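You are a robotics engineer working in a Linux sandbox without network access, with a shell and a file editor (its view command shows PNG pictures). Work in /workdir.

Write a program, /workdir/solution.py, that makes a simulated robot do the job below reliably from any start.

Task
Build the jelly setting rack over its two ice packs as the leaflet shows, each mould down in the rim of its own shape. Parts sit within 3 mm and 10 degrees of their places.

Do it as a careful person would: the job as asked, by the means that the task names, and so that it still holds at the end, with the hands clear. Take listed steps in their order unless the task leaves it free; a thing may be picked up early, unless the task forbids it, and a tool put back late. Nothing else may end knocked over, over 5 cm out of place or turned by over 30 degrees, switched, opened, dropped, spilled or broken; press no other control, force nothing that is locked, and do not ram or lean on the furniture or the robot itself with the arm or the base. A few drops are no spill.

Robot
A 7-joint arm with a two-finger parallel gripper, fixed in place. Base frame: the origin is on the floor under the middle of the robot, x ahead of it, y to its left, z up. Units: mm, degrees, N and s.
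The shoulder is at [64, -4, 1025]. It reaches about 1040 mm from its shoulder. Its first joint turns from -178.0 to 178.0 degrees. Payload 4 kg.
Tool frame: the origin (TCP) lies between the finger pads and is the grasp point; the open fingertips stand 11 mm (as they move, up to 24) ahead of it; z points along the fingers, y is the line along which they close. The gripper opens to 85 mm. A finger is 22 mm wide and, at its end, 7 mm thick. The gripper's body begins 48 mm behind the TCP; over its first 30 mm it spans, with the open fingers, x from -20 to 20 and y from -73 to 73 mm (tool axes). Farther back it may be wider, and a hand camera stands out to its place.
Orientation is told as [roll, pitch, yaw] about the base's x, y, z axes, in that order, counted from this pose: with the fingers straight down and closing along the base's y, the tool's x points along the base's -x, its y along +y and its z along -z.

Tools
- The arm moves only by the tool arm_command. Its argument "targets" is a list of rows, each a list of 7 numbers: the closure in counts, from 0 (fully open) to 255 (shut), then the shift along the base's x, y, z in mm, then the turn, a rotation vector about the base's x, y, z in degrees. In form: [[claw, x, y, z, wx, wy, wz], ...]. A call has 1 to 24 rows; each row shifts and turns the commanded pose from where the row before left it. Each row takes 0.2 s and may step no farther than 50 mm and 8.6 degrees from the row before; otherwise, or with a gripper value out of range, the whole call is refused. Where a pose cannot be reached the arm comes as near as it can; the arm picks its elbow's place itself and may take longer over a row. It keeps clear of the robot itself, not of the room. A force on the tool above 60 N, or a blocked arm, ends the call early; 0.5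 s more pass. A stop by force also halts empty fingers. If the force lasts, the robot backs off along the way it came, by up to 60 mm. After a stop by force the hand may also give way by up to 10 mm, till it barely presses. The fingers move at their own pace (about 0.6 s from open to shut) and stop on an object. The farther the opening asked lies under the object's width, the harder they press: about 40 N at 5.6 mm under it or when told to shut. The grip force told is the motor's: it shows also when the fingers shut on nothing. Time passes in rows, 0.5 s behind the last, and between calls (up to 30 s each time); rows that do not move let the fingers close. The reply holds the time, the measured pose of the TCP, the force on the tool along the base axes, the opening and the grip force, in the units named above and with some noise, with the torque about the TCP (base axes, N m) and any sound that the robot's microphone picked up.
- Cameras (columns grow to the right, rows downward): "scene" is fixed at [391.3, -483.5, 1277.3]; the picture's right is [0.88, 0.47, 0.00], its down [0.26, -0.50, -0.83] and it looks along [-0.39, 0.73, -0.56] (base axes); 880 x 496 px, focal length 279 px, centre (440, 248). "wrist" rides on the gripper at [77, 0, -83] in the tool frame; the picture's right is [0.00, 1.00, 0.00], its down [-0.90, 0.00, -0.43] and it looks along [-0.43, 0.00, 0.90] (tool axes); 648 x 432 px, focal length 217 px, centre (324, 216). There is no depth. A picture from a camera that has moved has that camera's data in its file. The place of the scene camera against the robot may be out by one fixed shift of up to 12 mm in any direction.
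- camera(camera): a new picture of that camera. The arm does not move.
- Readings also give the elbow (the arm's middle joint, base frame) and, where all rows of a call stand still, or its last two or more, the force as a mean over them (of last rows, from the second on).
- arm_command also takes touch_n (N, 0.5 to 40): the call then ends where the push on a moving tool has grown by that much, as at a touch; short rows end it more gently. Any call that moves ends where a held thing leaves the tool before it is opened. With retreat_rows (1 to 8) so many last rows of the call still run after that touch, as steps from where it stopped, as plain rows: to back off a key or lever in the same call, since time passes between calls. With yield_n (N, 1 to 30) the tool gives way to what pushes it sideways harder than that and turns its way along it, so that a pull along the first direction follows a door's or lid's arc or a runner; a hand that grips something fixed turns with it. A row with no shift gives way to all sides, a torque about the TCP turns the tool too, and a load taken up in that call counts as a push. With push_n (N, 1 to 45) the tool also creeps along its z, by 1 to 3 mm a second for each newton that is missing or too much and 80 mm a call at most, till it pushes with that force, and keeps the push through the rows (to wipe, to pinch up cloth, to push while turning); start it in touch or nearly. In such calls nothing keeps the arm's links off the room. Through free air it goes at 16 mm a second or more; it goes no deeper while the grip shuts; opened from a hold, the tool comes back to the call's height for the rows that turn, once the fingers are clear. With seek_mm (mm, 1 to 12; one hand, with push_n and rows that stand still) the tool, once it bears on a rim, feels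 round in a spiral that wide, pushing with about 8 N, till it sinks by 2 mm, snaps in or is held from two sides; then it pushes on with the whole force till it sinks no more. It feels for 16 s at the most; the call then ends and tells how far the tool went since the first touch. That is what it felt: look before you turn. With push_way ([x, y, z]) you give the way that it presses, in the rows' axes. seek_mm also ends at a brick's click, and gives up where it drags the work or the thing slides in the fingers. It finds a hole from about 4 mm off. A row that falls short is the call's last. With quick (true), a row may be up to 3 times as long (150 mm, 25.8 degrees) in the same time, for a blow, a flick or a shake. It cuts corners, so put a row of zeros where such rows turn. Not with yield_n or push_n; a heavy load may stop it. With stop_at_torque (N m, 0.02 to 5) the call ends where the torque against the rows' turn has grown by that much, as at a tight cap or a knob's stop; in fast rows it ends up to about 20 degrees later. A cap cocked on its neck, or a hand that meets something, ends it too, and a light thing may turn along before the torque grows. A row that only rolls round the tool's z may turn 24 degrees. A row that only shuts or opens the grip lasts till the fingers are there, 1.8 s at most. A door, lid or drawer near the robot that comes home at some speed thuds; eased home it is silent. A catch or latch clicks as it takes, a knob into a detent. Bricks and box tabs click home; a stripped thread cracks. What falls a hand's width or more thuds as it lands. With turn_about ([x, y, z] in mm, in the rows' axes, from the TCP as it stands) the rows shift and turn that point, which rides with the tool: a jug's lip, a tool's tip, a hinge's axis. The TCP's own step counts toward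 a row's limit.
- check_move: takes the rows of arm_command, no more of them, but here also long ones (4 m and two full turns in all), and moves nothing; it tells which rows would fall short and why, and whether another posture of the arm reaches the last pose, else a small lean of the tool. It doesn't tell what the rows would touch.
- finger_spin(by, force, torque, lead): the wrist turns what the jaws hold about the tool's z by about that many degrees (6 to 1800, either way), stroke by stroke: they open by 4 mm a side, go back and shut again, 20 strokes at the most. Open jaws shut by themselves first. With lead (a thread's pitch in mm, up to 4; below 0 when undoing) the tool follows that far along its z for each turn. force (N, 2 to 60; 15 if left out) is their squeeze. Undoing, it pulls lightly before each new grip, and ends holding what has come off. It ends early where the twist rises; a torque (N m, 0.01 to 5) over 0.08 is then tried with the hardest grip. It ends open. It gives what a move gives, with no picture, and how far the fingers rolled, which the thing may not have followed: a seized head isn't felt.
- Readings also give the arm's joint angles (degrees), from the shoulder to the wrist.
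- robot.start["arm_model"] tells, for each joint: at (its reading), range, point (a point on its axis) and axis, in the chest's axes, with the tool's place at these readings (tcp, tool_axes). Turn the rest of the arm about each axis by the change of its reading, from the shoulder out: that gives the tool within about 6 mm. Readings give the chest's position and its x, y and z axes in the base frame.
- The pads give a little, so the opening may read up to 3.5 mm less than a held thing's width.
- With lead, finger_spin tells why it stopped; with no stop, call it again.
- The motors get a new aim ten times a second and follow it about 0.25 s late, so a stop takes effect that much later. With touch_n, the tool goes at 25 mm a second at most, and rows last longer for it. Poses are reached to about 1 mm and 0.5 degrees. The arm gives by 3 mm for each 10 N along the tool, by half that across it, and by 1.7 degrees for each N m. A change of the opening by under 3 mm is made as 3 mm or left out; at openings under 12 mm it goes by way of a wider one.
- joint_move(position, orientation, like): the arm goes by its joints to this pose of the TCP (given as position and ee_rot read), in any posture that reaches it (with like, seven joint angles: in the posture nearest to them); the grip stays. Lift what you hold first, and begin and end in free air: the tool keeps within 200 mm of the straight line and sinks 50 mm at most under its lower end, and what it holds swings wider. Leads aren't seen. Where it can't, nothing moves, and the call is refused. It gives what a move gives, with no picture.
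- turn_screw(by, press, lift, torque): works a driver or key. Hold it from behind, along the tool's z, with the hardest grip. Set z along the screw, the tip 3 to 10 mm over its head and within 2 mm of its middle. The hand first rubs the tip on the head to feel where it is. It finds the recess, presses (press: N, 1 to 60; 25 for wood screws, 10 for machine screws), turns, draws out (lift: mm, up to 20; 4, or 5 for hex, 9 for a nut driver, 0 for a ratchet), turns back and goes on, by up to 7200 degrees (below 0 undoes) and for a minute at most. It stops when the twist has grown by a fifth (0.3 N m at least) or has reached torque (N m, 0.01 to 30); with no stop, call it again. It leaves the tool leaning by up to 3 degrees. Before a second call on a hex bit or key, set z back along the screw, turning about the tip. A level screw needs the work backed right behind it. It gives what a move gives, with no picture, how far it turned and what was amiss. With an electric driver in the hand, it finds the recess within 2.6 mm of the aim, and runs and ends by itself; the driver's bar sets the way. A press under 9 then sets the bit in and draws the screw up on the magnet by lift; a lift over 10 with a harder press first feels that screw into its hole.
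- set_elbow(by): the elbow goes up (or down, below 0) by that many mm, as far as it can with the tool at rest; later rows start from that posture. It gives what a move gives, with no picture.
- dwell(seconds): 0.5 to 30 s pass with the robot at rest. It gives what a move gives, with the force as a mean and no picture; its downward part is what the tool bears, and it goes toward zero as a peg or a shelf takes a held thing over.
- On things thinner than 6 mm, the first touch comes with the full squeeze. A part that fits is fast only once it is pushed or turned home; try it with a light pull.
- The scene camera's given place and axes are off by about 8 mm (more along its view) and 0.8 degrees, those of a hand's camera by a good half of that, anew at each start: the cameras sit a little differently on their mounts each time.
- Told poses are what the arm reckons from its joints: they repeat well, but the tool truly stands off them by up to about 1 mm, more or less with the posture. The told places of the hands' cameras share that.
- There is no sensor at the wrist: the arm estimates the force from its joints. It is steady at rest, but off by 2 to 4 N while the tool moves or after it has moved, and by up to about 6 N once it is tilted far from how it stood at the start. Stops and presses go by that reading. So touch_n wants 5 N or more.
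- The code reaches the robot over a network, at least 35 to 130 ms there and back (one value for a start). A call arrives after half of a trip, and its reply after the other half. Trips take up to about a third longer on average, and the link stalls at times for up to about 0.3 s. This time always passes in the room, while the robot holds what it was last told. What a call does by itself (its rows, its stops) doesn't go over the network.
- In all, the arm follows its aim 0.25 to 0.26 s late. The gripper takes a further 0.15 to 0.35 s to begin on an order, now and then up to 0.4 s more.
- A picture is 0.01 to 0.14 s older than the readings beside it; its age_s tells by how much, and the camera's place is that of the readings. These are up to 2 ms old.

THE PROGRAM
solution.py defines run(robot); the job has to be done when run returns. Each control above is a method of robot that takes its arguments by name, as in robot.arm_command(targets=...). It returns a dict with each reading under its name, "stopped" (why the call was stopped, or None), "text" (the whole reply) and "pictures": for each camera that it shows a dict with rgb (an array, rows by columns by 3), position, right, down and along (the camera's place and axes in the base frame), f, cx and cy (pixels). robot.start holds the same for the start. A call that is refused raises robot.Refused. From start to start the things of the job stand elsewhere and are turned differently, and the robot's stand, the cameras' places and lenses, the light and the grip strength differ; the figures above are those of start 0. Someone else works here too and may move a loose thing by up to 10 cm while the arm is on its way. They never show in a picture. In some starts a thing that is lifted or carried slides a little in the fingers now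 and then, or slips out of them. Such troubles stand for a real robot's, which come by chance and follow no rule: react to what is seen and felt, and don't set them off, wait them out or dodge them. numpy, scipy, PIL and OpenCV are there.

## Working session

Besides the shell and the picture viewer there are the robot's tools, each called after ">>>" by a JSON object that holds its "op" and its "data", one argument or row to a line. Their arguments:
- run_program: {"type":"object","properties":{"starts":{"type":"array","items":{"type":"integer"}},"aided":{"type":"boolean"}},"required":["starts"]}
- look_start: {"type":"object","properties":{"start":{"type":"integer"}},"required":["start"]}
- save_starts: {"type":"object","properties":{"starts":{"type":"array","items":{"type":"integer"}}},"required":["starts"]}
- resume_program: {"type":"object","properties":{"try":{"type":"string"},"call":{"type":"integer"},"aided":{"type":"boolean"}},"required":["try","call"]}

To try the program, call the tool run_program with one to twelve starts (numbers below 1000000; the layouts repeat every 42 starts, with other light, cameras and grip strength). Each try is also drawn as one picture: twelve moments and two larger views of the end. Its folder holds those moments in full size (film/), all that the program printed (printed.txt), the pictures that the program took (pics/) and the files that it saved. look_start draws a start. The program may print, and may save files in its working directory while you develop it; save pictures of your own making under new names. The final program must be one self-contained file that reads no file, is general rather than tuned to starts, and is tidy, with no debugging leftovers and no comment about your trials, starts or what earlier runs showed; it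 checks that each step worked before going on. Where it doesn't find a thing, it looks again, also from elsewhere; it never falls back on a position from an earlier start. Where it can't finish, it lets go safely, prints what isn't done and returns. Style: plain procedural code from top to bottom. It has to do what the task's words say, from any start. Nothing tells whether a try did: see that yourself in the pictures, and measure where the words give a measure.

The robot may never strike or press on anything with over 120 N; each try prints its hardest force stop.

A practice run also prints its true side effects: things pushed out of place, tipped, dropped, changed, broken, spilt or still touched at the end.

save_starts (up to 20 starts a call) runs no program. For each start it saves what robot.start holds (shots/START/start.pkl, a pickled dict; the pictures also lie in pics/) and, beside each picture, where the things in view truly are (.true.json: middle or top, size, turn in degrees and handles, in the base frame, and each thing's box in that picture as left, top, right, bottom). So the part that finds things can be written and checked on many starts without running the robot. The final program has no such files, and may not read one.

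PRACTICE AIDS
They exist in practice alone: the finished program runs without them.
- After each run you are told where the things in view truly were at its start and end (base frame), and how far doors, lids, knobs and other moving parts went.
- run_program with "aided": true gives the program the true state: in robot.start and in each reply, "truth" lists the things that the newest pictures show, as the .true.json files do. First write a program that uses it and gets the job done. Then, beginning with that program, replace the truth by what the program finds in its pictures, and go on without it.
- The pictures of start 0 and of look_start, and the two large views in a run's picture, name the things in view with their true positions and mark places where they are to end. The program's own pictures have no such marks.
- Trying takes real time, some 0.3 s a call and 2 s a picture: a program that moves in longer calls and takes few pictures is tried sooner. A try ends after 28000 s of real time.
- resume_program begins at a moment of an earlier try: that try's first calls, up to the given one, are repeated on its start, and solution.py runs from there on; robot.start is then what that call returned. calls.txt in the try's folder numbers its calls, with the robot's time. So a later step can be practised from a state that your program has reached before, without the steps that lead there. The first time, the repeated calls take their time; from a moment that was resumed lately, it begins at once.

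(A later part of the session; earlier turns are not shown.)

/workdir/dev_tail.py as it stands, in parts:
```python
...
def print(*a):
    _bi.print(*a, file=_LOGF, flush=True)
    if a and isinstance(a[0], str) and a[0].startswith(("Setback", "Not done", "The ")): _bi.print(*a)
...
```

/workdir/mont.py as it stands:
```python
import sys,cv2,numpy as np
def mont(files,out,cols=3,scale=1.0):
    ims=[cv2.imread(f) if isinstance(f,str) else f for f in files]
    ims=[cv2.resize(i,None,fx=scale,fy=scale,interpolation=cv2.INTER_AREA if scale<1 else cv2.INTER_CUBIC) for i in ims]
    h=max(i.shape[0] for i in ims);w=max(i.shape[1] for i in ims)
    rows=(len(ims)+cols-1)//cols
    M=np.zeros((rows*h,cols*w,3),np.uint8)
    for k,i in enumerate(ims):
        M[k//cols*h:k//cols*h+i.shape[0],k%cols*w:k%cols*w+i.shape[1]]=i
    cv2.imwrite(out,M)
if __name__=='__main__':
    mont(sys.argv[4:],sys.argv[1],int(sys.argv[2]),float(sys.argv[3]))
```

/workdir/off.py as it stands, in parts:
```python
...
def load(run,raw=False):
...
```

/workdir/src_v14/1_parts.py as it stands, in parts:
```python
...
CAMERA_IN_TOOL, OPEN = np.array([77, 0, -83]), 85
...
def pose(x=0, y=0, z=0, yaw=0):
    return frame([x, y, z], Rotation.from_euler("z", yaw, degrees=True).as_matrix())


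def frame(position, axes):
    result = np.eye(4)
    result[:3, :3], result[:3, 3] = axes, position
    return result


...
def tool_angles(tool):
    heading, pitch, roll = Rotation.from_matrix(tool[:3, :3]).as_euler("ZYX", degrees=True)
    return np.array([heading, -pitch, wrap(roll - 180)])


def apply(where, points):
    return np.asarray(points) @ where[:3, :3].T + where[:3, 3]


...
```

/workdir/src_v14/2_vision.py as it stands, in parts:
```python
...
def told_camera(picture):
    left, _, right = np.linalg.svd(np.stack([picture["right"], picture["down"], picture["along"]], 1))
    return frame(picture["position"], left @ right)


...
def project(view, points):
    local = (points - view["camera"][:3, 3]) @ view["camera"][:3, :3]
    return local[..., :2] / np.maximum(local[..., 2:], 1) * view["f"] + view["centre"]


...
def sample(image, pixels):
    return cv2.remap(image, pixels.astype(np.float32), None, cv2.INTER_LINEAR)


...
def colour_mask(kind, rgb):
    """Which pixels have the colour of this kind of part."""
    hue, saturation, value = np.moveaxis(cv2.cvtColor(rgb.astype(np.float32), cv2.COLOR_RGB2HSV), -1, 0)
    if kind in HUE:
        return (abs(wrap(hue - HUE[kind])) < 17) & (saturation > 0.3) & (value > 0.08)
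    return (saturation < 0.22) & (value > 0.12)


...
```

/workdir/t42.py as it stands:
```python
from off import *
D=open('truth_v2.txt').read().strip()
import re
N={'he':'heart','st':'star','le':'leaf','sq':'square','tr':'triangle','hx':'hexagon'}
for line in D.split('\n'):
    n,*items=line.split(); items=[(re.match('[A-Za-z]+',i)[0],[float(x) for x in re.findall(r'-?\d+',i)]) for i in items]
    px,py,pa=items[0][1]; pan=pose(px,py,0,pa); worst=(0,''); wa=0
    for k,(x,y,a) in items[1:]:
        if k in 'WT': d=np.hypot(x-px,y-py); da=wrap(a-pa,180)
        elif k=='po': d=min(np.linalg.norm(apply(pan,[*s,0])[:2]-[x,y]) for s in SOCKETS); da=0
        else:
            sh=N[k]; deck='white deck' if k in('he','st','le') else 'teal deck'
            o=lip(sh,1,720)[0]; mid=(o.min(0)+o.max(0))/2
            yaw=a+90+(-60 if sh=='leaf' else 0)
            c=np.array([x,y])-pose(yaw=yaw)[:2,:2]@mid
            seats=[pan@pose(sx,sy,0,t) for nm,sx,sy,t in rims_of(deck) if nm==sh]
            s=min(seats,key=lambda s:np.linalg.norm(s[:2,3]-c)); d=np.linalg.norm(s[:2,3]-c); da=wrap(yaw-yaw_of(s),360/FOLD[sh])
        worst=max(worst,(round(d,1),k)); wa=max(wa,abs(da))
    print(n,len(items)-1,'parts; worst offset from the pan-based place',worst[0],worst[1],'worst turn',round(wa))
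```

>>> {"op": "run_program", "data": {
  "starts": [1088,1050,1051,1052,1053,1054,1055,1056,1057,1058]
}}

```text
start 1088: the program ran to its end; ended at 721 s after 462 calls; force stops 0; side effects: none; picture: runs/049_start1088/film.png
truly, at the start (base frame, mm): ice pan middle [636.0, 368.0, 759.0], turned -97.0 degrees; flat ice pack middle [449.0, 456.0, 753.0], turned -89.0 degrees; flat ice pack middle [451.0, 380.0, 753.0], turned -89.0 degrees; mould deck middle [477.0, 669.0, 761.0], turned -83.0 degrees; deep heart mould middle [516.0, 149.0, 755.0], turned -90.0 degrees; deep heart mould middle [441.0, 149.0, 755.0], turned -90.0 degrees; deep star mould middle [441.0, -1.0, 755.0], turned -90.0 degrees; deep star mould middle [591.0, 149.0, 755.0], turned -90.0 degrees; deep leaf mould middle [590.0, -1.0, 755.0], turned -90.0 degrees; deep leaf mould middle [515.0, -1.0, 755.0], turned -90.0 degrees; mould deck middle [632.0, 687.0, 761.0], turned -83.0 degrees; deep square mould middle [665.0, 74.0, 755.0], turned -90.0 degrees; deep square mould middle [590.0, 74.0, 755.0], turned -90.0 degrees; deep triangle mould middle [444.0, 74.0, 755.0], turned -90.0 degrees; deep triangle mould middle [669.0, 150.0, 755.0], turned -90.0 degrees; deep hexagon mould middle [515.0, 74.0, 755.0], turned -90.0 degrees
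truly, at the end (base frame, mm): ice pan middle [636.0, 368.0, 759.0], turned -97.0 degrees; mould deck middle [636.0, 368.0, 786.0], turned -97.0 degrees; deep heart mould middle [592.0, 315.0, 783.0], turned 83.0 degrees; deep star mould middle [601.0, 372.0, 783.0], turned -61.0 degrees; deep leaf mould middle [605.0, 430.0, 783.0], turned -97.0 degrees; mould deck middle [636.0, 367.0, 846.0], turned -96.0 degrees; deep square mould middle [679.0, 422.0, 843.0], turned -96.0 degrees; deep square mould middle [593.0, 314.0, 843.0], turned -96.0 degrees; deep triangle mould middle [601.0, 374.0, 843.0], turned -37.0 degrees; deep triangle mould middle [678.0, 363.0, 843.0], turned -96.0 degrees; deep hexagon mould middle [667.0, 305.0, 843.0], turned -96.0 degrees; deep hexagon mould middle [606.0, 429.0, 843.0], turned -96.0 degrees; rack leg middle [592.0, 471.0, 803.0], turned -96.0 degrees; rack leg middle [571.0, 276.0, 803.0], turned -95.0 degrees; rack leg middle [701.0, 459.0, 803.0], turned -95.0 degrees; rack leg middle [680.0, 264.0, 803.0], turned -82.0 degrees
The rack is built.

start 1050: the program ran to its end; ended at 735 s after 465 calls; force stops 0; side effects: none; picture: runs/049_start1050/film.png
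truly, at the start (base frame, mm): ice pan middle [690.0, 289.0, 759.0], turned -92.0 degrees; flat ice pack middle [473.0, 370.0, 753.0], turned -85.0 degrees; flat ice pack middle [479.0, 294.0, 753.0], turned -85.0 degrees; mould deck middle [530.0, 621.0, 761.0], turned -100.0 degrees; deep heart mould middle [563.0, 13.0, 755.0], turned -83.0 degrees; deep heart mould middle [489.0, 4.0, 755.0], turned -83.0 degrees; deep star mould middle [508.0, -145.0, 755.0], turned -83.0 degrees; deep star mould middle [638.0, 22.0, 755.0], turned -83.0 degrees; deep leaf mould middle [655.0, -127.0, 755.0], turned -83.0 degrees; deep leaf mould middle [580.0, -136.0, 755.0], turned -83.0 degrees; mould deck middle [684.0, 595.0, 761.0], turned -100.0 degrees; deep square mould middle [720.0, -43.0, 755.0], turned -83.0 degrees; deep square mould middle [646.0, -52.0, 755.0], turned -83.0 degrees; deep triangle mould middle [501.0, -70.0, 755.0], turned -83.0 degrees; deep triangle mould middle [715.0, 32.0, 755.0], turned -83.0 degrees; deep hexagon mould middle [571.0, -62.0, 755.0], turned -83.0 degrees
truly, at the end (base frame, mm): ice pan middle [690.0, 289.0, 759.0], turned -92.0 degrees; mould deck middle [690.0, 289.0, 786.0], turned -92.0 degrees; deep heart mould middle [651.0, 232.0, 783.0], turned 88.0 degrees; deep star mould middle [654.0, 292.0, 783.0], turned -56.0 degrees; deep leaf mould middle [656.0, 348.0, 783.0], turned -92.0 degrees; deep leaf mould middle [725.0, 229.0, 783.0], turned -92.0 degrees; mould deck middle [689.0, 289.0, 846.0], turned -92.0 degrees; deep square mould middle [729.0, 345.0, 843.0], turned -92.0 degrees; deep square mould middle [650.0, 232.0, 843.0], turned -92.0 degrees; deep triangle mould middle [655.0, 293.0, 843.0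], turned -33.0 degrees; deep triangle mould middle [731.0, 287.0, 843.0], turned -92.0 degrees; deep hexagon mould middle [725.0, 229.0, 843.0], turned -92.0 degrees; deep hexagon mould middle [655.0, 348.0, 843.0], turned -92.0 degrees; rack leg middle [741.0, 188.0, 803.0], turned -89.0 degrees; rack leg middle [631.0, 193.0, 803.0], turned -84.0 degrees; rack leg middle [749.0, 385.0, 803.0], turned -87.0 degrees
The rack is built.

start 1051: the program ran to its end; ended at 806 s after 496 calls; force stops 0; side effects: none; picture: runs/049_start1051/film.png
truly, at the start (base frame, mm): ice pan middle [535.0, 265.0, 759.0], turned -88.0 degrees; flat ice pack middle [380.0, 358.0, 753.0], turned -90.0 degrees; flat ice pack middle [380.0, 282.0, 753.0], turned -90.0 degrees; mould deck middle [437.0, 617.0, 761.0], turned -95.0 degrees; deep heart mould middle [474.0, 32.0, 755.0], turned -86.0 degrees; deep heart mould middle [399.0, 26.0, 755.0], turned -86.0 degrees; deep star mould middle [410.0, -124.0, 755.0], turned -86.0 degrees; deep star mould middle [549.0, 37.0, 755.0], turned -86.0 degrees; deep leaf mould middle [558.0, -113.0, 755.0], turned -86.0 degrees; deep leaf mould middle [483.0, -118.0, 755.0], turned -86.0 degrees; mould deck middle [592.0, 604.0, 761.0], turned -95.0 degrees; deep square mould middle [628.0, -33.0, 755.0], turned -86.0 degrees; deep square mould middle [553.0, -38.0, 755.0], turned -86.0 degrees; deep triangle mould middle [408.0, -48.0, 755.0], turned -86.0 degrees; deep triangle mould middle [627.0, 43.0, 755.0], turned -86.0 degrees; deep hexagon mould middle [478.0, -43.0, 755.0], turned -86.0 degrees
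truly, at the end (base frame, mm): ice pan middle [535.0, 265.0, 759.0], turned -88.0 degrees; mould deck middle [535.0, 266.0, 786.0], turned -88.0 degrees; deep heart mould middle [500.0, 206.0, 783.0], turned 92.0 degrees; deep star mould middle [500.0, 265.0, 783.0], turned -52.0 degrees; deep leaf mould middle [496.0, 322.0, 783.0], turned -88.0 degrees; mould deck middle [536.0, 266.0, 846.0], turned -88.0 degrees; deep square mould middle [571.0, 325.0, 843.0], turned -88.0 degrees; deep square mould middle [501.0, 206.0, 843.0], turned -88.0 degrees; deep triangle mould middle [501.0, 268.0, 843.0], turned -29.0 degrees; deep triangle mould middle [577.0, 268.0, 843.0], turned -87.0 degrees; deep hexagon mould middle [575.0, 209.0, 843.0], turned -88.0 degrees; deep hexagon mould middle [496.0, 322.0, 843.0], turned -87.0 degrees; rack leg middle [484.0, 166.0, 803.0], turned -88.0 degrees; rack leg middle [594.0, 170.0, 803.0], turned -87.0 degrees; rack leg middle [476.0, 362.0, 803.0], turned -90.0 degrees; rack leg middle [586.0, 366.0, 803.0], turned -87.0 degrees
Setback: the pack has slipped.
The pack has slipped out of the fingers.
The rack is built.

start 1052: the program ran to its end; ended at 721 s after 469 calls; force stops 0; side effects: none; picture: runs/049_start1052/film.png
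truly, at the start (base frame, mm): ice pan middle [694.0, 302.0, 759.0], turned 90.0 degrees; flat ice pack middle [468.0, 419.0, 753.0], turned -86.0 degrees; flat ice pack middle [473.0, 343.0, 753.0], turned -86.0 degrees; mould deck middle [496.0, 652.0, 761.0], turned -92.0 degrees; deep heart mould middle [579.0, 78.0, 755.0], turned -92.0 degrees; deep heart mould middle [504.0, 80.0, 755.0], turned -92.0 degrees; deep star mould middle [501.0, -70.0, 755.0], turned -92.0 degrees; deep star mould middle [655.0, 76.0, 755.0], turned -92.0 degrees; deep leaf mould middle [649.0, -74.0, 755.0], turned -92.0 degrees; deep leaf mould middle [574.0, -72.0, 755.0], turned -92.0 degrees; mould deck middle [652.0, 647.0, 761.0], turned -92.0 degrees; deep square mould middle [726.0, -1.0, 755.0], turned -92.0 degrees; deep square mould middle [651.0, 1.0, 755.0], turned -92.0 degrees; deep triangle mould middle [506.0, 5.0, 755.0], turned -92.0 degrees; deep triangle mould middle [732.0, 74.0, 755.0], turned -92.0 degrees; deep hexagon mould middle [576.0, 3.0, 755.0], turned -92.0 degrees
truly, at the end (base frame, mm): ice pan middle [694.0, 302.0, 759.0], turned 90.0 degrees; mould deck middle [694.0, 301.0, 786.0], turned -90.0 degrees; deep heart mould middle [657.0, 244.0, 783.0], turned 90.0 degrees; deep star mould middle [658.0, 303.0, 783.0], turned -53.0 degrees; deep leaf mould middle [657.0, 359.0, 783.0], turned -90.0 degrees; mould deck middle [694.0, 301.0, 846.0], turned -90.0 degrees; deep square mould middle [658.0, 243.0, 843.0], turned -90.0 degrees; deep square mould middle [731.0, 359.0, 843.0], turned -90.0 degrees; deep triangle mould middle [659.0, 305.0, 843.0], turned -30.0 degrees; deep triangle mould middle [736.0, 301.0, 843.0], turned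 -90.0 degrees; deep hexagon mould middle [731.0, 243.0, 843.0], turned -30.0 degrees; deep hexagon mould middle [657.0, 359.0, 843.0], turned -90.0 degrees; rack leg middle [748.0, 400.0, 803.0], turned -117.0 degrees; rack leg middle [639.0, 399.0, 803.0], turned -86.0 degrees; rack leg middle [750.0, 204.0, 803.0], turned -86.0 degrees; rack leg middle [639.0, 203.0, 803.0], turned -86.0 degrees
The rack is built.

start 1053: the program ran to its end; ended at 725 s after 461 calls; force stops 0; side effects: none; picture: runs/049_start1053/film.png
truly, at the start (base frame, mm): ice pan middle [671.0, 285.0, 759.0], turned -99.0 degrees; flat ice pack middle [493.0, 363.0, 753.0], turned -91.0 degrees; flat ice pack middle [491.0, 287.0, 753.0], turned -91.0 degrees; mould deck middle [526.0, 580.0, 761.0], turned -93.0 degrees; deep heart mould middle [566.0, 12.0, 755.0], turned -84.0 degrees; deep heart mould middle [492.0, 4.0, 755.0], turned -84.0 degrees; deep star mould middle [509.0, -145.0, 755.0], turned -84.0 degrees; deep star mould middle [641.0, 20.0, 755.0], turned -84.0 degrees; deep leaf mould middle [656.0, -129.0, 755.0], turned -84.0 degrees; deep leaf mould middle [582.0, -137.0, 755.0], turned -84.0 degrees; mould deck middle [681.0, 572.0, 761.0], turned -93.0 degrees; deep square mould middle [722.0, -46.0, 755.0], turned -84.0 degrees; deep square mould middle [648.0, -54.0, 755.0], turned -84.0 degrees; deep triangle mould middle [503.0, -70.0, 755.0], turned -84.0 degrees; deep triangle mould middle [718.0, 29.0, 755.0], turned -84.0 degrees; deep hexagon mould middle [573.0, -62.0, 755.0], turned -84.0 degrees
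truly, at the end (base frame, mm): ice pan middle [671.0, 285.0, 759.0], turned -99.0 degrees; mould deck middle [670.0, 285.0, 786.0], turned -99.0 degrees; deep heart mould middle [624.0, 233.0, 783.0], turned 81.0 degrees; deep star mould middle [635.0, 291.0, 783.0], turned -62.0 degrees; deep leaf mould middle [642.0, 348.0, 783.0], turned -99.0 degrees; mould deck middle [670.0, 285.0, 846.0], turned -99.0 degrees; deep square mould middle [715.0, 336.0, 843.0], turned -99.0 degrees; deep square mould middle [626.0, 232.0, 843.0], turned -99.0 degrees; deep triangle mould middle [636.0, 295.0, 843.0], turned -39.0 degrees; deep triangle mould middle [712.0, 279.0, 843.0], turned -99.0 degrees; deep hexagon mould middle [643.0, 348.0, 843.0], turned -98.0 degrees; deep hexagon mould middle [698.0, 222.0, 843.0], turned -99.0 degrees; rack leg middle [601.0, 196.0, 803.0], turned -100.0 degrees; rack leg middle [710.0, 180.0, 803.0], turned -99.0 degrees; rack leg middle [740.0, 373.0, 803.0], turned -99.0 degrees; rack leg middle [631.0, 390.0, 803.0], turned -100.0 degrees
The rack is built.

start 1054: the program ran to its end; ended at 750 s after 477 calls; force stops 0; side effects: none; picture: runs/049_start1054/film.png
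truly, at the start (base frame, mm): ice pan middle [668.0, 314.0, 759.0], turned -103.0 degrees; flat ice pack middle [490.0, 414.0, 753.0], turned -94.0 degrees; flat ice pack middle [486.0, 338.0, 753.0], turned -94.0 degrees; mould deck middle [525.0, 646.0, 761.0], turned -85.0 degrees; deep heart mould middle [579.0, 84.0, 755.0], turned -94.0 degrees; deep heart mould middle [505.0, 90.0, 755.0], turned -94.0 degrees; deep star mould middle [493.0, -60.0, 755.0], turned -94.0 degrees; deep star mould middle [654.0, 78.0, 755.0], turned -94.0 degrees; deep leaf mould middle [641.0, -71.0, 755.0], turned -94.0 degrees; deep leaf mould middle [566.0, -65.0, 755.0], turned -94.0 degrees; mould deck middle [680.0, 660.0, 761.0], turned -85.0 degrees; deep square mould middle [722.0, -2.0, 755.0], turned -94.0 degrees; deep square mould middle [647.0, 4.0, 755.0], turned -94.0 degrees; deep triangle mould middle [502.0, 15.0, 755.0], turned -94.0 degrees; deep triangle mould middle [732.0, 73.0, 755.0], turned -94.0 degrees; deep hexagon mould middle [572.0, 10.0, 755.0], turned -94.0 degrees
truly, at the end (base frame, mm): ice pan middle [668.0, 314.0, 759.0], turned -103.0 degrees; mould deck middle [667.0, 314.0, 786.0], turned -103.0 degrees; deep heart mould middle [618.0, 265.0, 783.0], turned 78.0 degrees; deep star mould middle [633.0, 322.0, 783.0], turned -66.0 degrees; deep leaf mould middle [644.0, 377.0, 783.0], turned -103.0 degrees; mould deck middle [668.0, 313.0, 846.0], turned -103.0 degrees; deep square mould middle [717.0, 361.0, 843.0], turned -103.0 degrees; deep square mould middle [619.0, 264.0, 843.0], turned -103.0 degrees; deep triangle mould middle [635.0, 324.0, 843.0], turned -44.0 degrees; deep triangle mould middle [708.0, 304.0, 843.0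], turned -102.0 degrees; deep hexagon mould middle [692.0, 248.0, 843.0], turned -162.0 degrees; deep hexagon mould middle [645.0, 377.0, 843.0], turned -102.0 degrees; rack leg middle [592.0, 229.0, 803.0], turned -106.0 degrees; rack leg middle [700.0, 205.0, 803.0], turned -106.0 degrees; rack leg middle [742.0, 397.0, 803.0], turned -106.0 degrees; rack leg middle [635.0, 421.0, 803.0], turned -107.0 degrees
The rack is built.

start 1055: the program ran to its end; ended at 746 s after 473 calls; force stops 0; side effects: none; picture: runs/049_start1055/film.png
truly, at the start (base frame, mm): ice pan middle [686.0, 295.0, 759.0], turned -92.0 degrees; flat ice pack middle [500.0, 366.0, 753.0], turned -89.0 degrees; flat ice pack middle [501.0, 290.0, 753.0], turned -89.0 degrees; mould deck middle [528.0, 584.0, 761.0], turned -88.0 degrees; deep heart mould middle [576.0, 41.0, 755.0], turned -95.0 degrees; deep heart mould middle [502.0, 47.0, 755.0], turned -95.0 degrees; deep star mould middle [489.0, -103.0, 755.0], turned -95.0 degrees; deep star mould middle [651.0, 34.0, 755.0], turned -95.0 degrees; deep leaf mould middle [637.0, -115.0, 755.0], turned -95.0 degrees; deep leaf mould middle [562.0, -109.0, 755.0], turned -95.0 degrees; mould deck middle [684.0, 590.0, 761.0], turned -88.0 degrees; deep square mould middle [718.0, -47.0, 755.0], turned -95.0 degrees; deep square mould middle [643.0, -40.0, 755.0], turned -95.0 degrees; deep triangle mould middle [498.0, -28.0, 755.0], turned -95.0 degrees; deep triangle mould middle [729.0, 28.0, 755.0], turned -95.0 degrees; deep hexagon mould middle [569.0, -34.0, 755.0], turned -95.0 degrees
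truly, at the end (base frame, mm): ice pan middle [686.0, 295.0, 759.0], turned -92.0 degrees; mould deck middle [686.0, 295.0, 786.0], turned -92.0 degrees; deep heart mould middle [647.0, 237.0, 783.0], turned 88.0 degrees; deep star mould middle [651.0, 297.0, 783.0], turned -55.0 degrees; deep leaf mould middle [651.0, 353.0, 783.0], turned -92.0 degrees; mould deck middle [686.0, 295.0, 846.0], turned -91.0 degrees; deep square mould middle [725.0, 351.0, 843.0], turned -91.0 degrees; deep square mould middle [647.0, 238.0, 843.0], turned -91.0 degrees; deep triangle mould middle [652.0, 299.0, 843.0], turned -32.0 degrees; deep triangle mould middle [728.0, 294.0, 843.0], turned -92.0 degrees; deep hexagon mould middle [721.0, 235.0, 843.0], turned -91.0 degrees; deep hexagon mould middle [650.0, 354.0, 843.0], turned -91.0 degrees; rack leg middle [628.0, 199.0, 803.0], turned -91.0 degrees; rack leg middle [738.0, 195.0, 803.0], turned -90.0 degrees; rack leg middle [634.0, 394.0, 803.0], turned -90.0 degrees; rack leg middle [743.0, 391.0, 803.0], turned -89.0 degrees
The rack is built.

start 1056: the program ran to its end; ended at 801 s after 496 calls; force stops 0; side effects: none; picture: runs/049_start1056/film.png
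truly, at the start (base frame, mm): ice pan middle [632.0, 273.0, 759.0], turned -84.0 degrees; flat ice pack middle [454.0, 364.0, 753.0], turned -93.0 degrees; flat ice pack middle [449.0, 288.0, 753.0], turned -93.0 degrees; mould deck middle [441.0, 605.0, 761.0], turned -91.0 degrees; deep heart mould middle [527.0, 40.0, 755.0], turned -93.0 degrees; deep heart mould middle [452.0, 44.0, 755.0], turned -93.0 degrees; deep star mould middle [445.0, -106.0, 755.0], turned -93.0 degrees; deep star mould middle [602.0, 36.0, 755.0], turned -93.0 degrees; deep leaf mould middle [593.0, -114.0, 755.0], turned -93.0 degrees; deep leaf mould middle [518.0, -110.0, 755.0], turned -93.0 degrees; mould deck middle [597.0, 603.0, 761.0], turned -91.0 degrees; deep square mould middle [672.0, -42.0, 755.0], turned -93.0 degrees; deep square mould middle [597.0, -39.0, 755.0], turned -93.0 degrees; deep triangle mould middle [451.0, -31.0, 755.0], turned -93.0 degrees; deep triangle mould middle [680.0, 32.0, 755.0], turned -93.0 degrees; deep hexagon mould middle [522.0, -35.0, 755.0], turned -93.0 degrees
truly, at the end (base frame, mm): ice pan middle [632.0, 273.0, 759.0], turned -84.0 degrees; mould deck middle [632.0, 272.0, 786.0], turned -84.0 degrees; deep heart mould middle [601.0, 210.0, 783.0], turned 96.0 degrees; deep star mould middle [597.0, 267.0, 783.0], turned -119.0 degrees; deep leaf mould middle [590.0, 326.0, 783.0], turned -84.0 degrees; mould deck middle [632.0, 272.0, 846.0], turned -84.0 degrees; deep square mould middle [602.0, 211.0, 843.0], turned -84.0 degrees; deep square mould middle [663.0, 334.0, 843.0], turned -84.0 degrees; deep triangle mould middle [597.0, 273.0, 843.0], turned -24.0 degrees; deep triangle mould middle [674.0, 276.0, 843.0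], turned -84.0 degrees; deep hexagon mould middle [675.0, 218.0, 843.0], turned -84.0 degrees; deep hexagon mould middle [590.0, 327.0, 843.0], turned -84.0 degrees; rack leg middle [697.0, 180.0, 803.0], turned -87.0 degrees; rack leg middle [567.0, 364.0, 803.0], turned -87.0 degrees; rack leg middle [676.0, 375.0, 803.0], turned -88.0 degrees; rack leg middle [587.0, 169.0, 803.0], turned -87.0 degrees
Setback: the post does not come to rest.
The rack is built.

start 1057: the program ran to its end; ended at 719 s after 471 calls; force stops 0; side effects: none; picture: runs/049_start1057/film.png
truly, at the start (base frame, mm): ice pan middle [701.0, 218.0, 759.0], turned -85.0 degrees; flat ice pack middle [530.0, 308.0, 753.0], turned -90.0 degrees; flat ice pack middle [530.0, 232.0, 753.0], turned -90.0 degrees; mould deck middle [571.0, 518.0, 761.0], turned -87.0 degrees; deep heart mould middle [624.0, -37.0, 755.0], turned -88.0 degrees; deep heart mould middle [549.0, -40.0, 755.0], turned -88.0 degrees; deep star mould middle [556.0, -190.0, 755.0], turned -88.0 degrees; deep star mould middle [699.0, -34.0, 755.0], turned -88.0 degrees; deep leaf mould middle [704.0, -184.0, 755.0], turned -88.0 degrees; deep leaf mould middle [629.0, -187.0, 755.0], turned -88.0 degrees; mould deck middle [727.0, 527.0, 761.0], turned -87.0 degrees; deep square mould middle [776.0, -106.0, 755.0], turned -88.0 degrees; deep square mould middle [701.0, -109.0, 755.0], turned -88.0 degrees; deep triangle mould middle [555.0, -115.0, 755.0], turned -88.0 degrees; deep triangle mould middle [777.0, -31.0, 755.0], turned -88.0 degrees; deep hexagon mould middle [626.0, -112.0, 755.0], turned -88.0 degrees
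truly, at the end (base frame, mm): ice pan middle [701.0, 218.0, 759.0], turned -85.0 degrees; mould deck middle [701.0, 218.0, 786.0], turned -85.0 degrees; deep heart mould middle [668.0, 157.0, 783.0], turned 95.0 degrees; deep star mould middle [665.0, 216.0, 783.0], turned -49.0 degrees; deep leaf mould middle [660.0, 273.0, 783.0], turned -85.0 degrees; mould deck middle [700.0, 219.0, 846.0], turned -86.0 degrees; deep square mould middle [669.0, 158.0, 843.0], turned -85.0 degrees; deep square mould middle [734.0, 279.0, 843.0], turned -85.0 degrees; deep triangle mould middle [666.0, 220.0, 843.0], turned -26.0 degrees; deep triangle mould middle [743.0, 222.0, 843.0], turned -86.0 degrees; deep hexagon mould middle [743.0, 163.0, 843.0], turned -86.0 degrees; deep hexagon mould middle [660.0, 273.0, 843.0], turned -85.0 degrees; rack leg middle [763.0, 125.0, 803.0], turned -85.0 degrees; rack leg middle [653.0, 116.0, 803.0], turned -86.0 degrees; rack leg middle [747.0, 320.0, 803.0], turned -85.0 degrees; rack leg middle [639.0, 311.0, 803.0], turned -85.0 degrees
The rack is built.

start 1058: the program ran to its end; ended at 741 s after 474 calls; force stops 0; side effects: none; picture: runs/049_start1058/film.png
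truly, at the start (base frame, mm): ice pan middle [712.0, 272.0, 759.0], turned -79.0 degrees; flat ice pack middle [516.0, 369.0, 753.0], turned -85.0 degrees; flat ice pack middle [522.0, 294.0, 753.0], turned -85.0 degrees; mould deck middle [587.0, 612.0, 761.0], turned -93.0 degrees; deep heart mould middle [623.0, 13.0, 755.0], turned -86.0 degrees; deep heart mould middle [548.0, 8.0, 755.0], turned -86.0 degrees; deep star mould middle [559.0, -142.0, 755.0], turned -86.0 degrees; deep star mould middle [699.0, 18.0, 755.0], turned -86.0 degrees; deep leaf mould middle [707.0, -132.0, 755.0], turned -86.0 degrees; deep leaf mould middle [632.0, -137.0, 755.0], turned -86.0 degrees; mould deck middle [743.0, 604.0, 761.0], turned -93.0 degrees; deep square mould middle [777.0, -52.0, 755.0], turned -86.0 degrees; deep square mould middle [702.0, -57.0, 755.0], turned -86.0 degrees; deep triangle mould middle [557.0, -66.0, 755.0], turned -86.0 degrees; deep triangle mould middle [776.0, 24.0, 755.0], turned -86.0 degrees; deep hexagon mould middle [627.0, -62.0, 755.0], turned -86.0 degrees
truly, at the end (base frame, mm): ice pan middle [712.0, 272.0, 759.0], turned -79.0 degrees; mould deck middle [712.0, 272.0, 786.0], turned -79.0 degrees; deep heart mould middle [687.0, 207.0, 783.0], turned 101.0 degrees; deep star mould middle [677.0, 263.0, 783.0], turned -115.0 degrees; deep leaf mould middle [664.0, 321.0, 783.0], turned -78.0 degrees; mould deck middle [711.0, 272.0, 846.0], turned -78.0 degrees; deep square mould middle [687.0, 208.0, 843.0], turned -78.0 degrees; deep square mould middle [736.0, 335.0, 843.0], turned -78.0 degrees; deep triangle mould middle [677.0, 268.0, 843.0], turned -19.0 degrees; deep triangle mould middle [745.0, 282.0, 843.0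], turned 43.0 degrees; deep hexagon mould middle [759.0, 222.0, 843.0], turned -78.0 degrees; deep hexagon mould middle [664.0, 322.0, 843.0], turned -78.0 degrees; rack leg middle [746.0, 379.0, 803.0], turned -105.0 degrees; rack leg middle [677.0, 164.0, 803.0], turned -74.0 degrees; rack leg middle [784.0, 186.0, 803.0], turned -104.0 degrees; rack leg middle [638.0, 357.0, 803.0], turned -74.0 degrees
The rack is built.
```

```bash
cd /workdir
cat > t48.py <<'EOF'
from off import *
s,c=np.sin(np.radians(25.53)),np.cos(np.radians(25.53))
nom=frame(CAMERA_IN_TOOL,np.array([[0,1,0],[-c,0,-s],[-s,0,c]]).T)
d,a,b=sys.argv[1],int(sys.argv[2]),int(sys.argv[3])
for f in sorted(glob.glob(d+'/pics/*_wrist.json'),key=lambda f:int(f.split('/')[-1].split('_')[0])):
    n=int(f.split('/')[-1].split('_')[0])
    if a<=n<=b:
        t=told_camera(json.load(open(f)))@np.linalg.inv(nom); print(n,t[:3,3].round(1),tool_angles(t).round(1))
EOF
python3 t48.py runs/049_start1056 235 385
```

```text
245 [602.3 209.5 822.4] [95.5  4.9 -0.1]
250 [603.4 208.8 855.2] [95.6  4.6 -0.3]
253 [524.2 201.2 855.3] [95.6  4.6 -0.3]
257 [421.2 174.5 842.1] [29.8  9.8 -0.1]
266 [676.3 374.1 845.3] [36.1 10.2 -0.3]
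274 [676.1 374.8 877.9] [35.6 10.   0.2]
277 [629.3 441.6 878.6] [35.6 10.   0.2]
280 [425.  216.8 841.9] [29.7  4.9  0. ]
288 [698.8 180.4 842.3] [36.2  0.   0.1]
295 [698.8 180.2 873.2] [36.7 -0.   0.5]
298 [650.5 244.3 874.2] [36.6 -0.   0.5]
302 [466.9 213.8 841.4] [29.7 -0.1  0. ]
311 [568.6 363.7 843.4] [36.1  0.6  0.1]
317 [568.  363.6 873.7] [36.1  0.5  0.5]
320 [520.6 428.  874.6] [36.   0.5  0.5]
323 [464.6 172.3 840.6] [29.8 -0.1 -0. ]
325 [467.6 174.8 841. ] [29.8 -0.1 -0. ]
327 [465.  172.6 841.1] [29.7 -0.1 -0. ]
329 [467.5 174.3 841.3] [29.8 -0.1 -0. ]
331 [464.7 172.9 841. ] [29.8 -0.1 -0. ]
333 [467.1 174.6 841.2] [30.2  0.3  0.3]
335 [465.  173.2 841.1] [29.8 -0.1 -0. ]
337 [468.2 175.  841.2] [29.8 -0.1 -0. ]
342 [354.9 217.6 846.1] [-1.9 18.  -0.2]
345 [421.   62.  846.7] [48.2 18.3  0. ]
348 [353.6 217.5 860.4] [-1.8 18.1 -0.1]
352 [420.8  62.2 860. ] [47.9 18.  -0.1]
355 [464.8 173.  841.9] [59.7 -0.3 -1. ]
363 [589.  168.2 843.2] [65.9 -0.2 -0.5]
370 [588.7 170.3 874.2] [65.9 -0.7 -0.5]
373 [516.1 203.3 873.7] [65.9 -0.7 -0. ]
376 [521.9 313.3 875.2] [ 0.5 18.1 -0.2]
379 [595.  159.3 874.7] [50.3 18.   0.2]
382 [562.8 404.3 885.3] [ 6.1 17.9 -0.2]
385 [650.7 258.8 884.6] [56.3 17.6 -0.1]
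```

```bash
cd /workdir && python3 - <<'EOF'
from PIL import Image, ImageDraw
ns=[323,325,327,329,342,355]
M=Image.new('RGB',(3*600,2*540))
for k,n in enumerate(ns):
    im=Image.open(f'runs/049_start1056/pics/{n:03d}_wrist.png').convert('RGB')
    im=im.crop((224,130,424,310)).resize((600,540),Image.BICUBIC) if n!=342 else im.resize((600,400))
    M.paste(im,(600*(k%3),540*(k//3))); ImageDraw.Draw(M).text((600*(k%3)+4,540*(k//3)+4),str(n),fill='yellow')
M.save('view/post1056.png')
EOF
```

```text
(no output)
```

View /workdir/view/post1056.png

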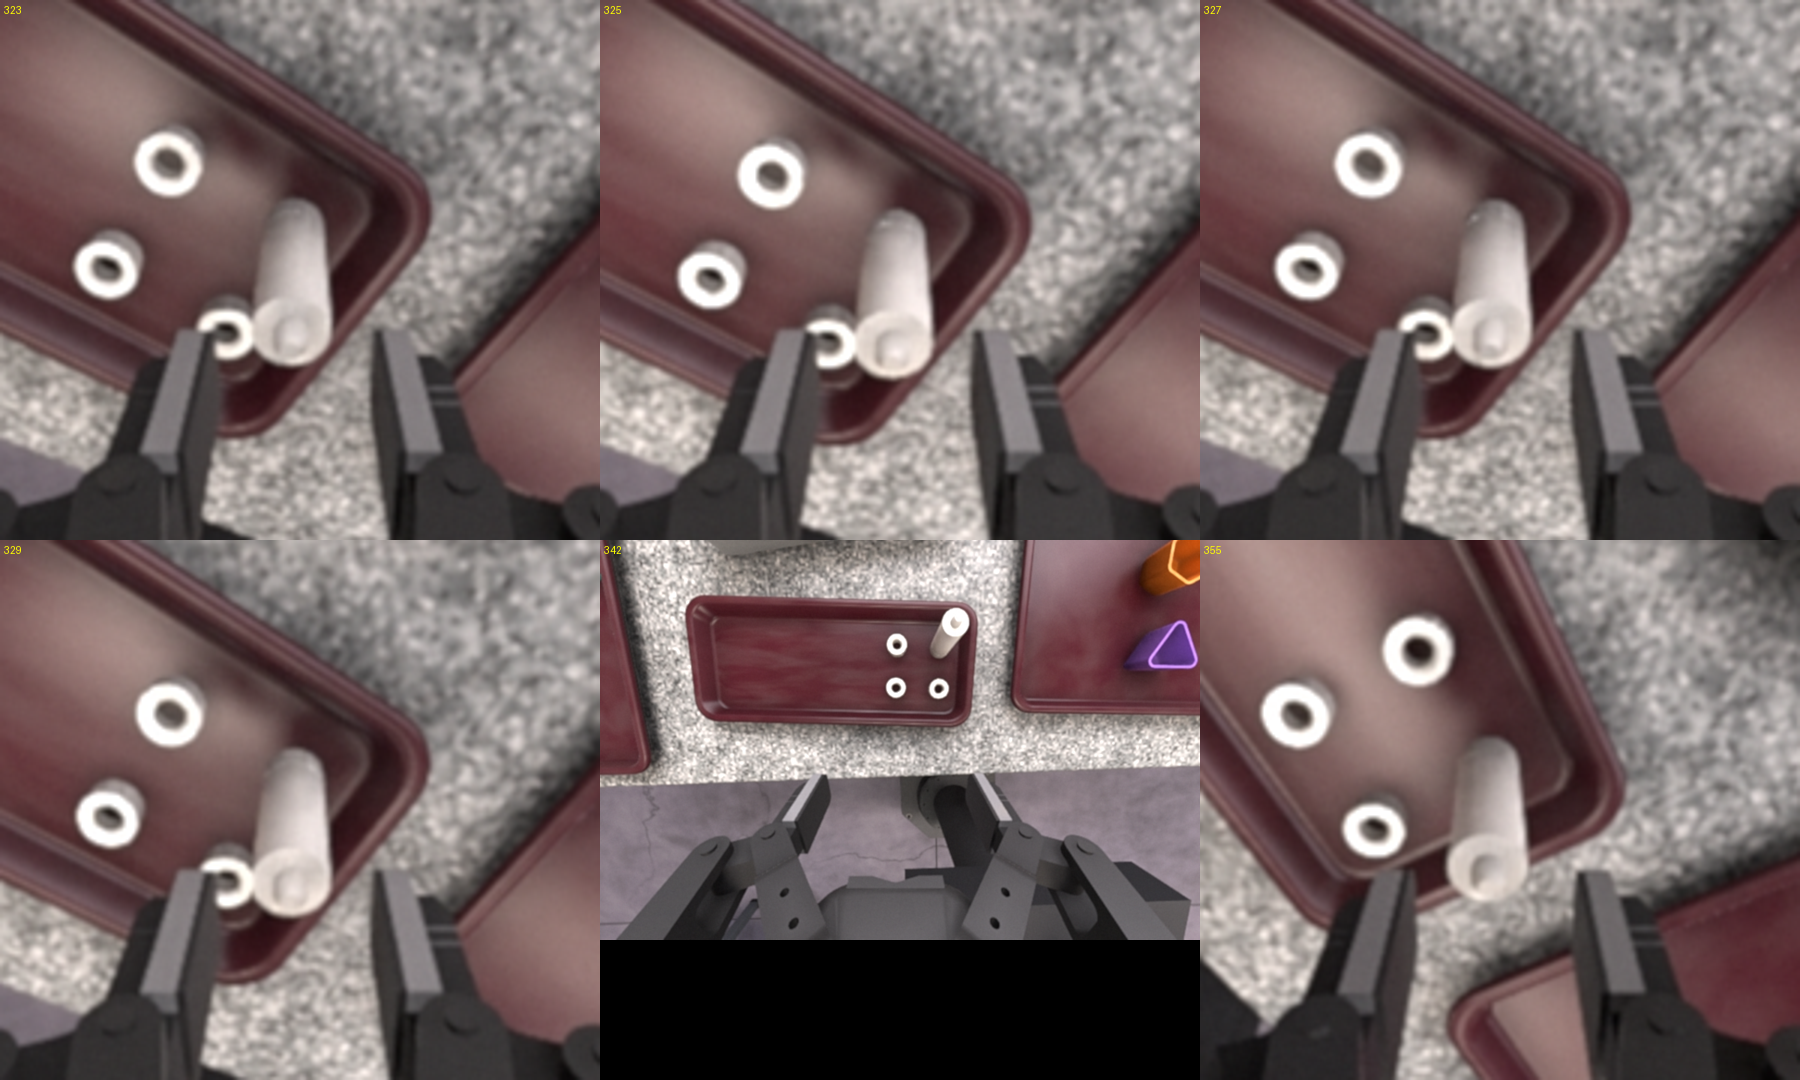

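```bash
cd /workdir && cat >> truth_v2.txt <<'EOF'
1088 P636,368,-97 W636,368,-97 he592,315,83 st601,372,-61 le605,430,-97 T636,367,-96 sq679,422,-96 sq593,314,-96 tr601,374,-37 tr678,363,-96 hx667,305,-96 hx606,429,-96 po592,471,0 po571,276,0 po701,459,0 po680,264,0
1050 P690,289,-92 W690,289,-92 he651,232,88 st654,292,-56 le656,348,-92 le725,229,-92 T689,289,-92 sq729,345,-92 sq650,232,-92 tr655,293,-33 tr731,287,-92 hx725,229,-92 hx655,348,-92 po741,188,0 po631,193,0 po749,385,0
1051 P535,265,-88 W535,266,-88 he500,206,92 st500,265,-52 le496,322,-88 T536,266,-88 sq571,325,-88 sq501,206,-88 tr501,268,-29 tr577,268,-87 hx575,209,-88 hx496,322,-87 po484,166,0 po594,170,0 po476,362,0 po586,366,0
1052 P694,302,90 W694,301,-90 he657,244,90 st658,303,-53 le657,359,-90 T694,301,-90 sq658,243,-90 sq731,359,-90 tr659,305,-30 tr736,301,-90 hx731,243,-30 hx657,359,-90 po748,400,0 po639,399,0 po750,204,0 po639,203,0
1053 P671,285,-99 W670,285,-99 he624,233,81 st635,291,-62 le642,348,-99 T670,285,-99 sq715,336,-99 sq626,232,-99 tr636,295,-39 tr712,279,-99 hx643,348,-98 hx698,222,-99 po601,196,0 po710,180,0 po740,373,0 po631,390,0
1054 P668,314,-103 W667,314,-103 he618,265,78 st633,322,-66 le644,377,-103 T668,313,-103 sq717,361,-103 sq619,264,-103 tr635,324,-44 tr708,304,-102 hx692,248,-162 hx645,377,-102 po592,229,0 po700,205,0 po742,397,0 po635,421,0
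1055 P686,295,-92 W686,295,-92 he647,237,88 st651,297,-55 le651,353,-92 T686,295,-91 sq725,351,-91 sq647,238,-91 tr652,299,-32 tr728,294,-92 hx721,235,-91 hx650,354,-91 po628,199,0 po738,195,0 po634,394,0 po743,391,0
1056 P632,273,-84 W632,272,-84 he601,210,96 st597,267,-119 le590,326,-84 T632,272,-84 sq602,211,-84 sq663,334,-84 tr597,273,-24 tr674,276,-84 hx675,218,-84 hx590,327,-84 po697,180,0 po567,364,0 po676,375,0 po587,169,0
1057 P701,218,-85 W701,218,-85 he668,157,95 st665,216,-49 le660,273,-85 T700,219,-86 sq669,158,-85 sq734,279,-85 tr666,220,-26 tr743,222,-86 hx743,163,-86 hx660,273,-85 po763,125,0 po653,116,0 po747,320,0 po639,311,0
1058 P712,272,-79 W712,272,-79 he687,207,101 st677,263,-115 le664,321,-78 T711,272,-78 sq687,208,-78 sq736,335,-78 tr677,268,-19 tr745,282,43 hx759,222,-78 hx664,322,-78 po746,379,0 po677,164,0 po784,186,0 po638,357,0
EOF
python3 t42.py | tail -10; python3 t43.py 1050 1100
cat > t49.py <<'EOF'
# per start: both packs in the pan, and the last clear look at the filled white deck before the teal one goes on
from off import *
import re,sys
from PIL import Image, ImageDraw
PAN={int(l.split()[0]):[float(x) for x in re.findall(r'-?\d+',l.split()[1])] for l in open('truth_v2.txt')}
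S=[int(a) for a in sys.argv[1:]]
def cam_of(f):
    j=json.load(open(f[:-4]+'.json')); return {'camera':told_camera(j),'f':j['f'],'centre':np.array([j['cx'],j['cy']])-.5}
def top(f,pan,z):
    v=cam_of(f); rgb=np.asarray(Image.open(f).convert('RGB'))
    g=np.stack(np.meshgrid(np.arange(-135,135,.9),np.arange(-92,92,.9)[::-1]),-1)
    px=project(v,apply(pose(*pan[:2],0,pan[2]),np.concatenate([g,np.full(g.shape[:2]+(1,),z)],-1)))
    return sample(rgb,px),((px>0)&(px<[648,432])).all(-1).mean(),v['camera']
def col(img,kind): return colour_mask(kind,img.astype(np.float32)/255).mean()
n=(len(S)+2)//3; B=Image.new('RGB',(1800,205*n))
for i,s in enumerate(S):
    pan=PAN[s]; fs=sorted(glob.glob(f'runs/0??_start{s}/pics/*_wrist.png'),key=lambda f:int(f.split('/')[-1].split('_')[0]))[9:]
    packs=(0,None)
    for f in fs[:30]:
        im,ins,cam=top(f,pan,760)
        if np.linalg.norm(cam[:2,3]-pan[:2])>260: continue
        if col(im,'star')>.01: break
        sc=min(col(im[56:149,80:128],'pack'),col(im[56:149,172:220],'pack'))
        if sc>.6: packs=(sc,im)
    got=[]
    for f in fs[30:]:
        im,ins,cam=top(f,pan,790)
        if col(im,'teal deck')>.1 and len(got)>8: break
        if np.linalg.norm(cam[:2,3]-pan[:2])<190 and ins>.8 and col(im,'star')>.015 and col(im,'teal deck')<.05: got.append(im)
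    lower=max(got[-4:],key=lambda im:min(col(h,k) for k in('heart','star','leaf') for h in (im[:102],im[102:])))
    for k,im in enumerate((packs[1],lower)):
        if im is not None: B.paste(Image.fromarray(im),(600*(i%3)+300*k,205*(i//3)))
    ImageDraw.Draw(B).text((600*(i%3)+4,205*(i//3)+4),str(s),fill='red')
B.save('view/hidden.png')
EOF
python3 t49.py 1088 1050 1051 1052 1053 1054 1055 1056 1057 1058
```

```text
1088 15 parts; worst offset from the pan-based place 2.2 tr worst turn 1
1050 15 parts; worst offset from the pan-based place 1.3 po worst turn 1
1051 15 parts; worst offset from the pan-based place 1.6 tr worst turn 1
1052 15 parts; worst offset from the pan-based place 1.4 sq worst turn 1
1053 15 parts; worst offset from the pan-based place 1.7 sq worst turn 1
1054 15 parts; worst offset from the pan-based place 2.1 le worst turn 1
1055 15 parts; worst offset from the pan-based place 1.4 po worst turn 1
1056 15 parts; worst offset from the pan-based place 1.5 tr worst turn 1
1057 15 parts; worst offset from the pan-based place 1.8 po worst turn 1
1058 15 parts; worst offset from the pan-based place 1.6 sq worst turn 2
```

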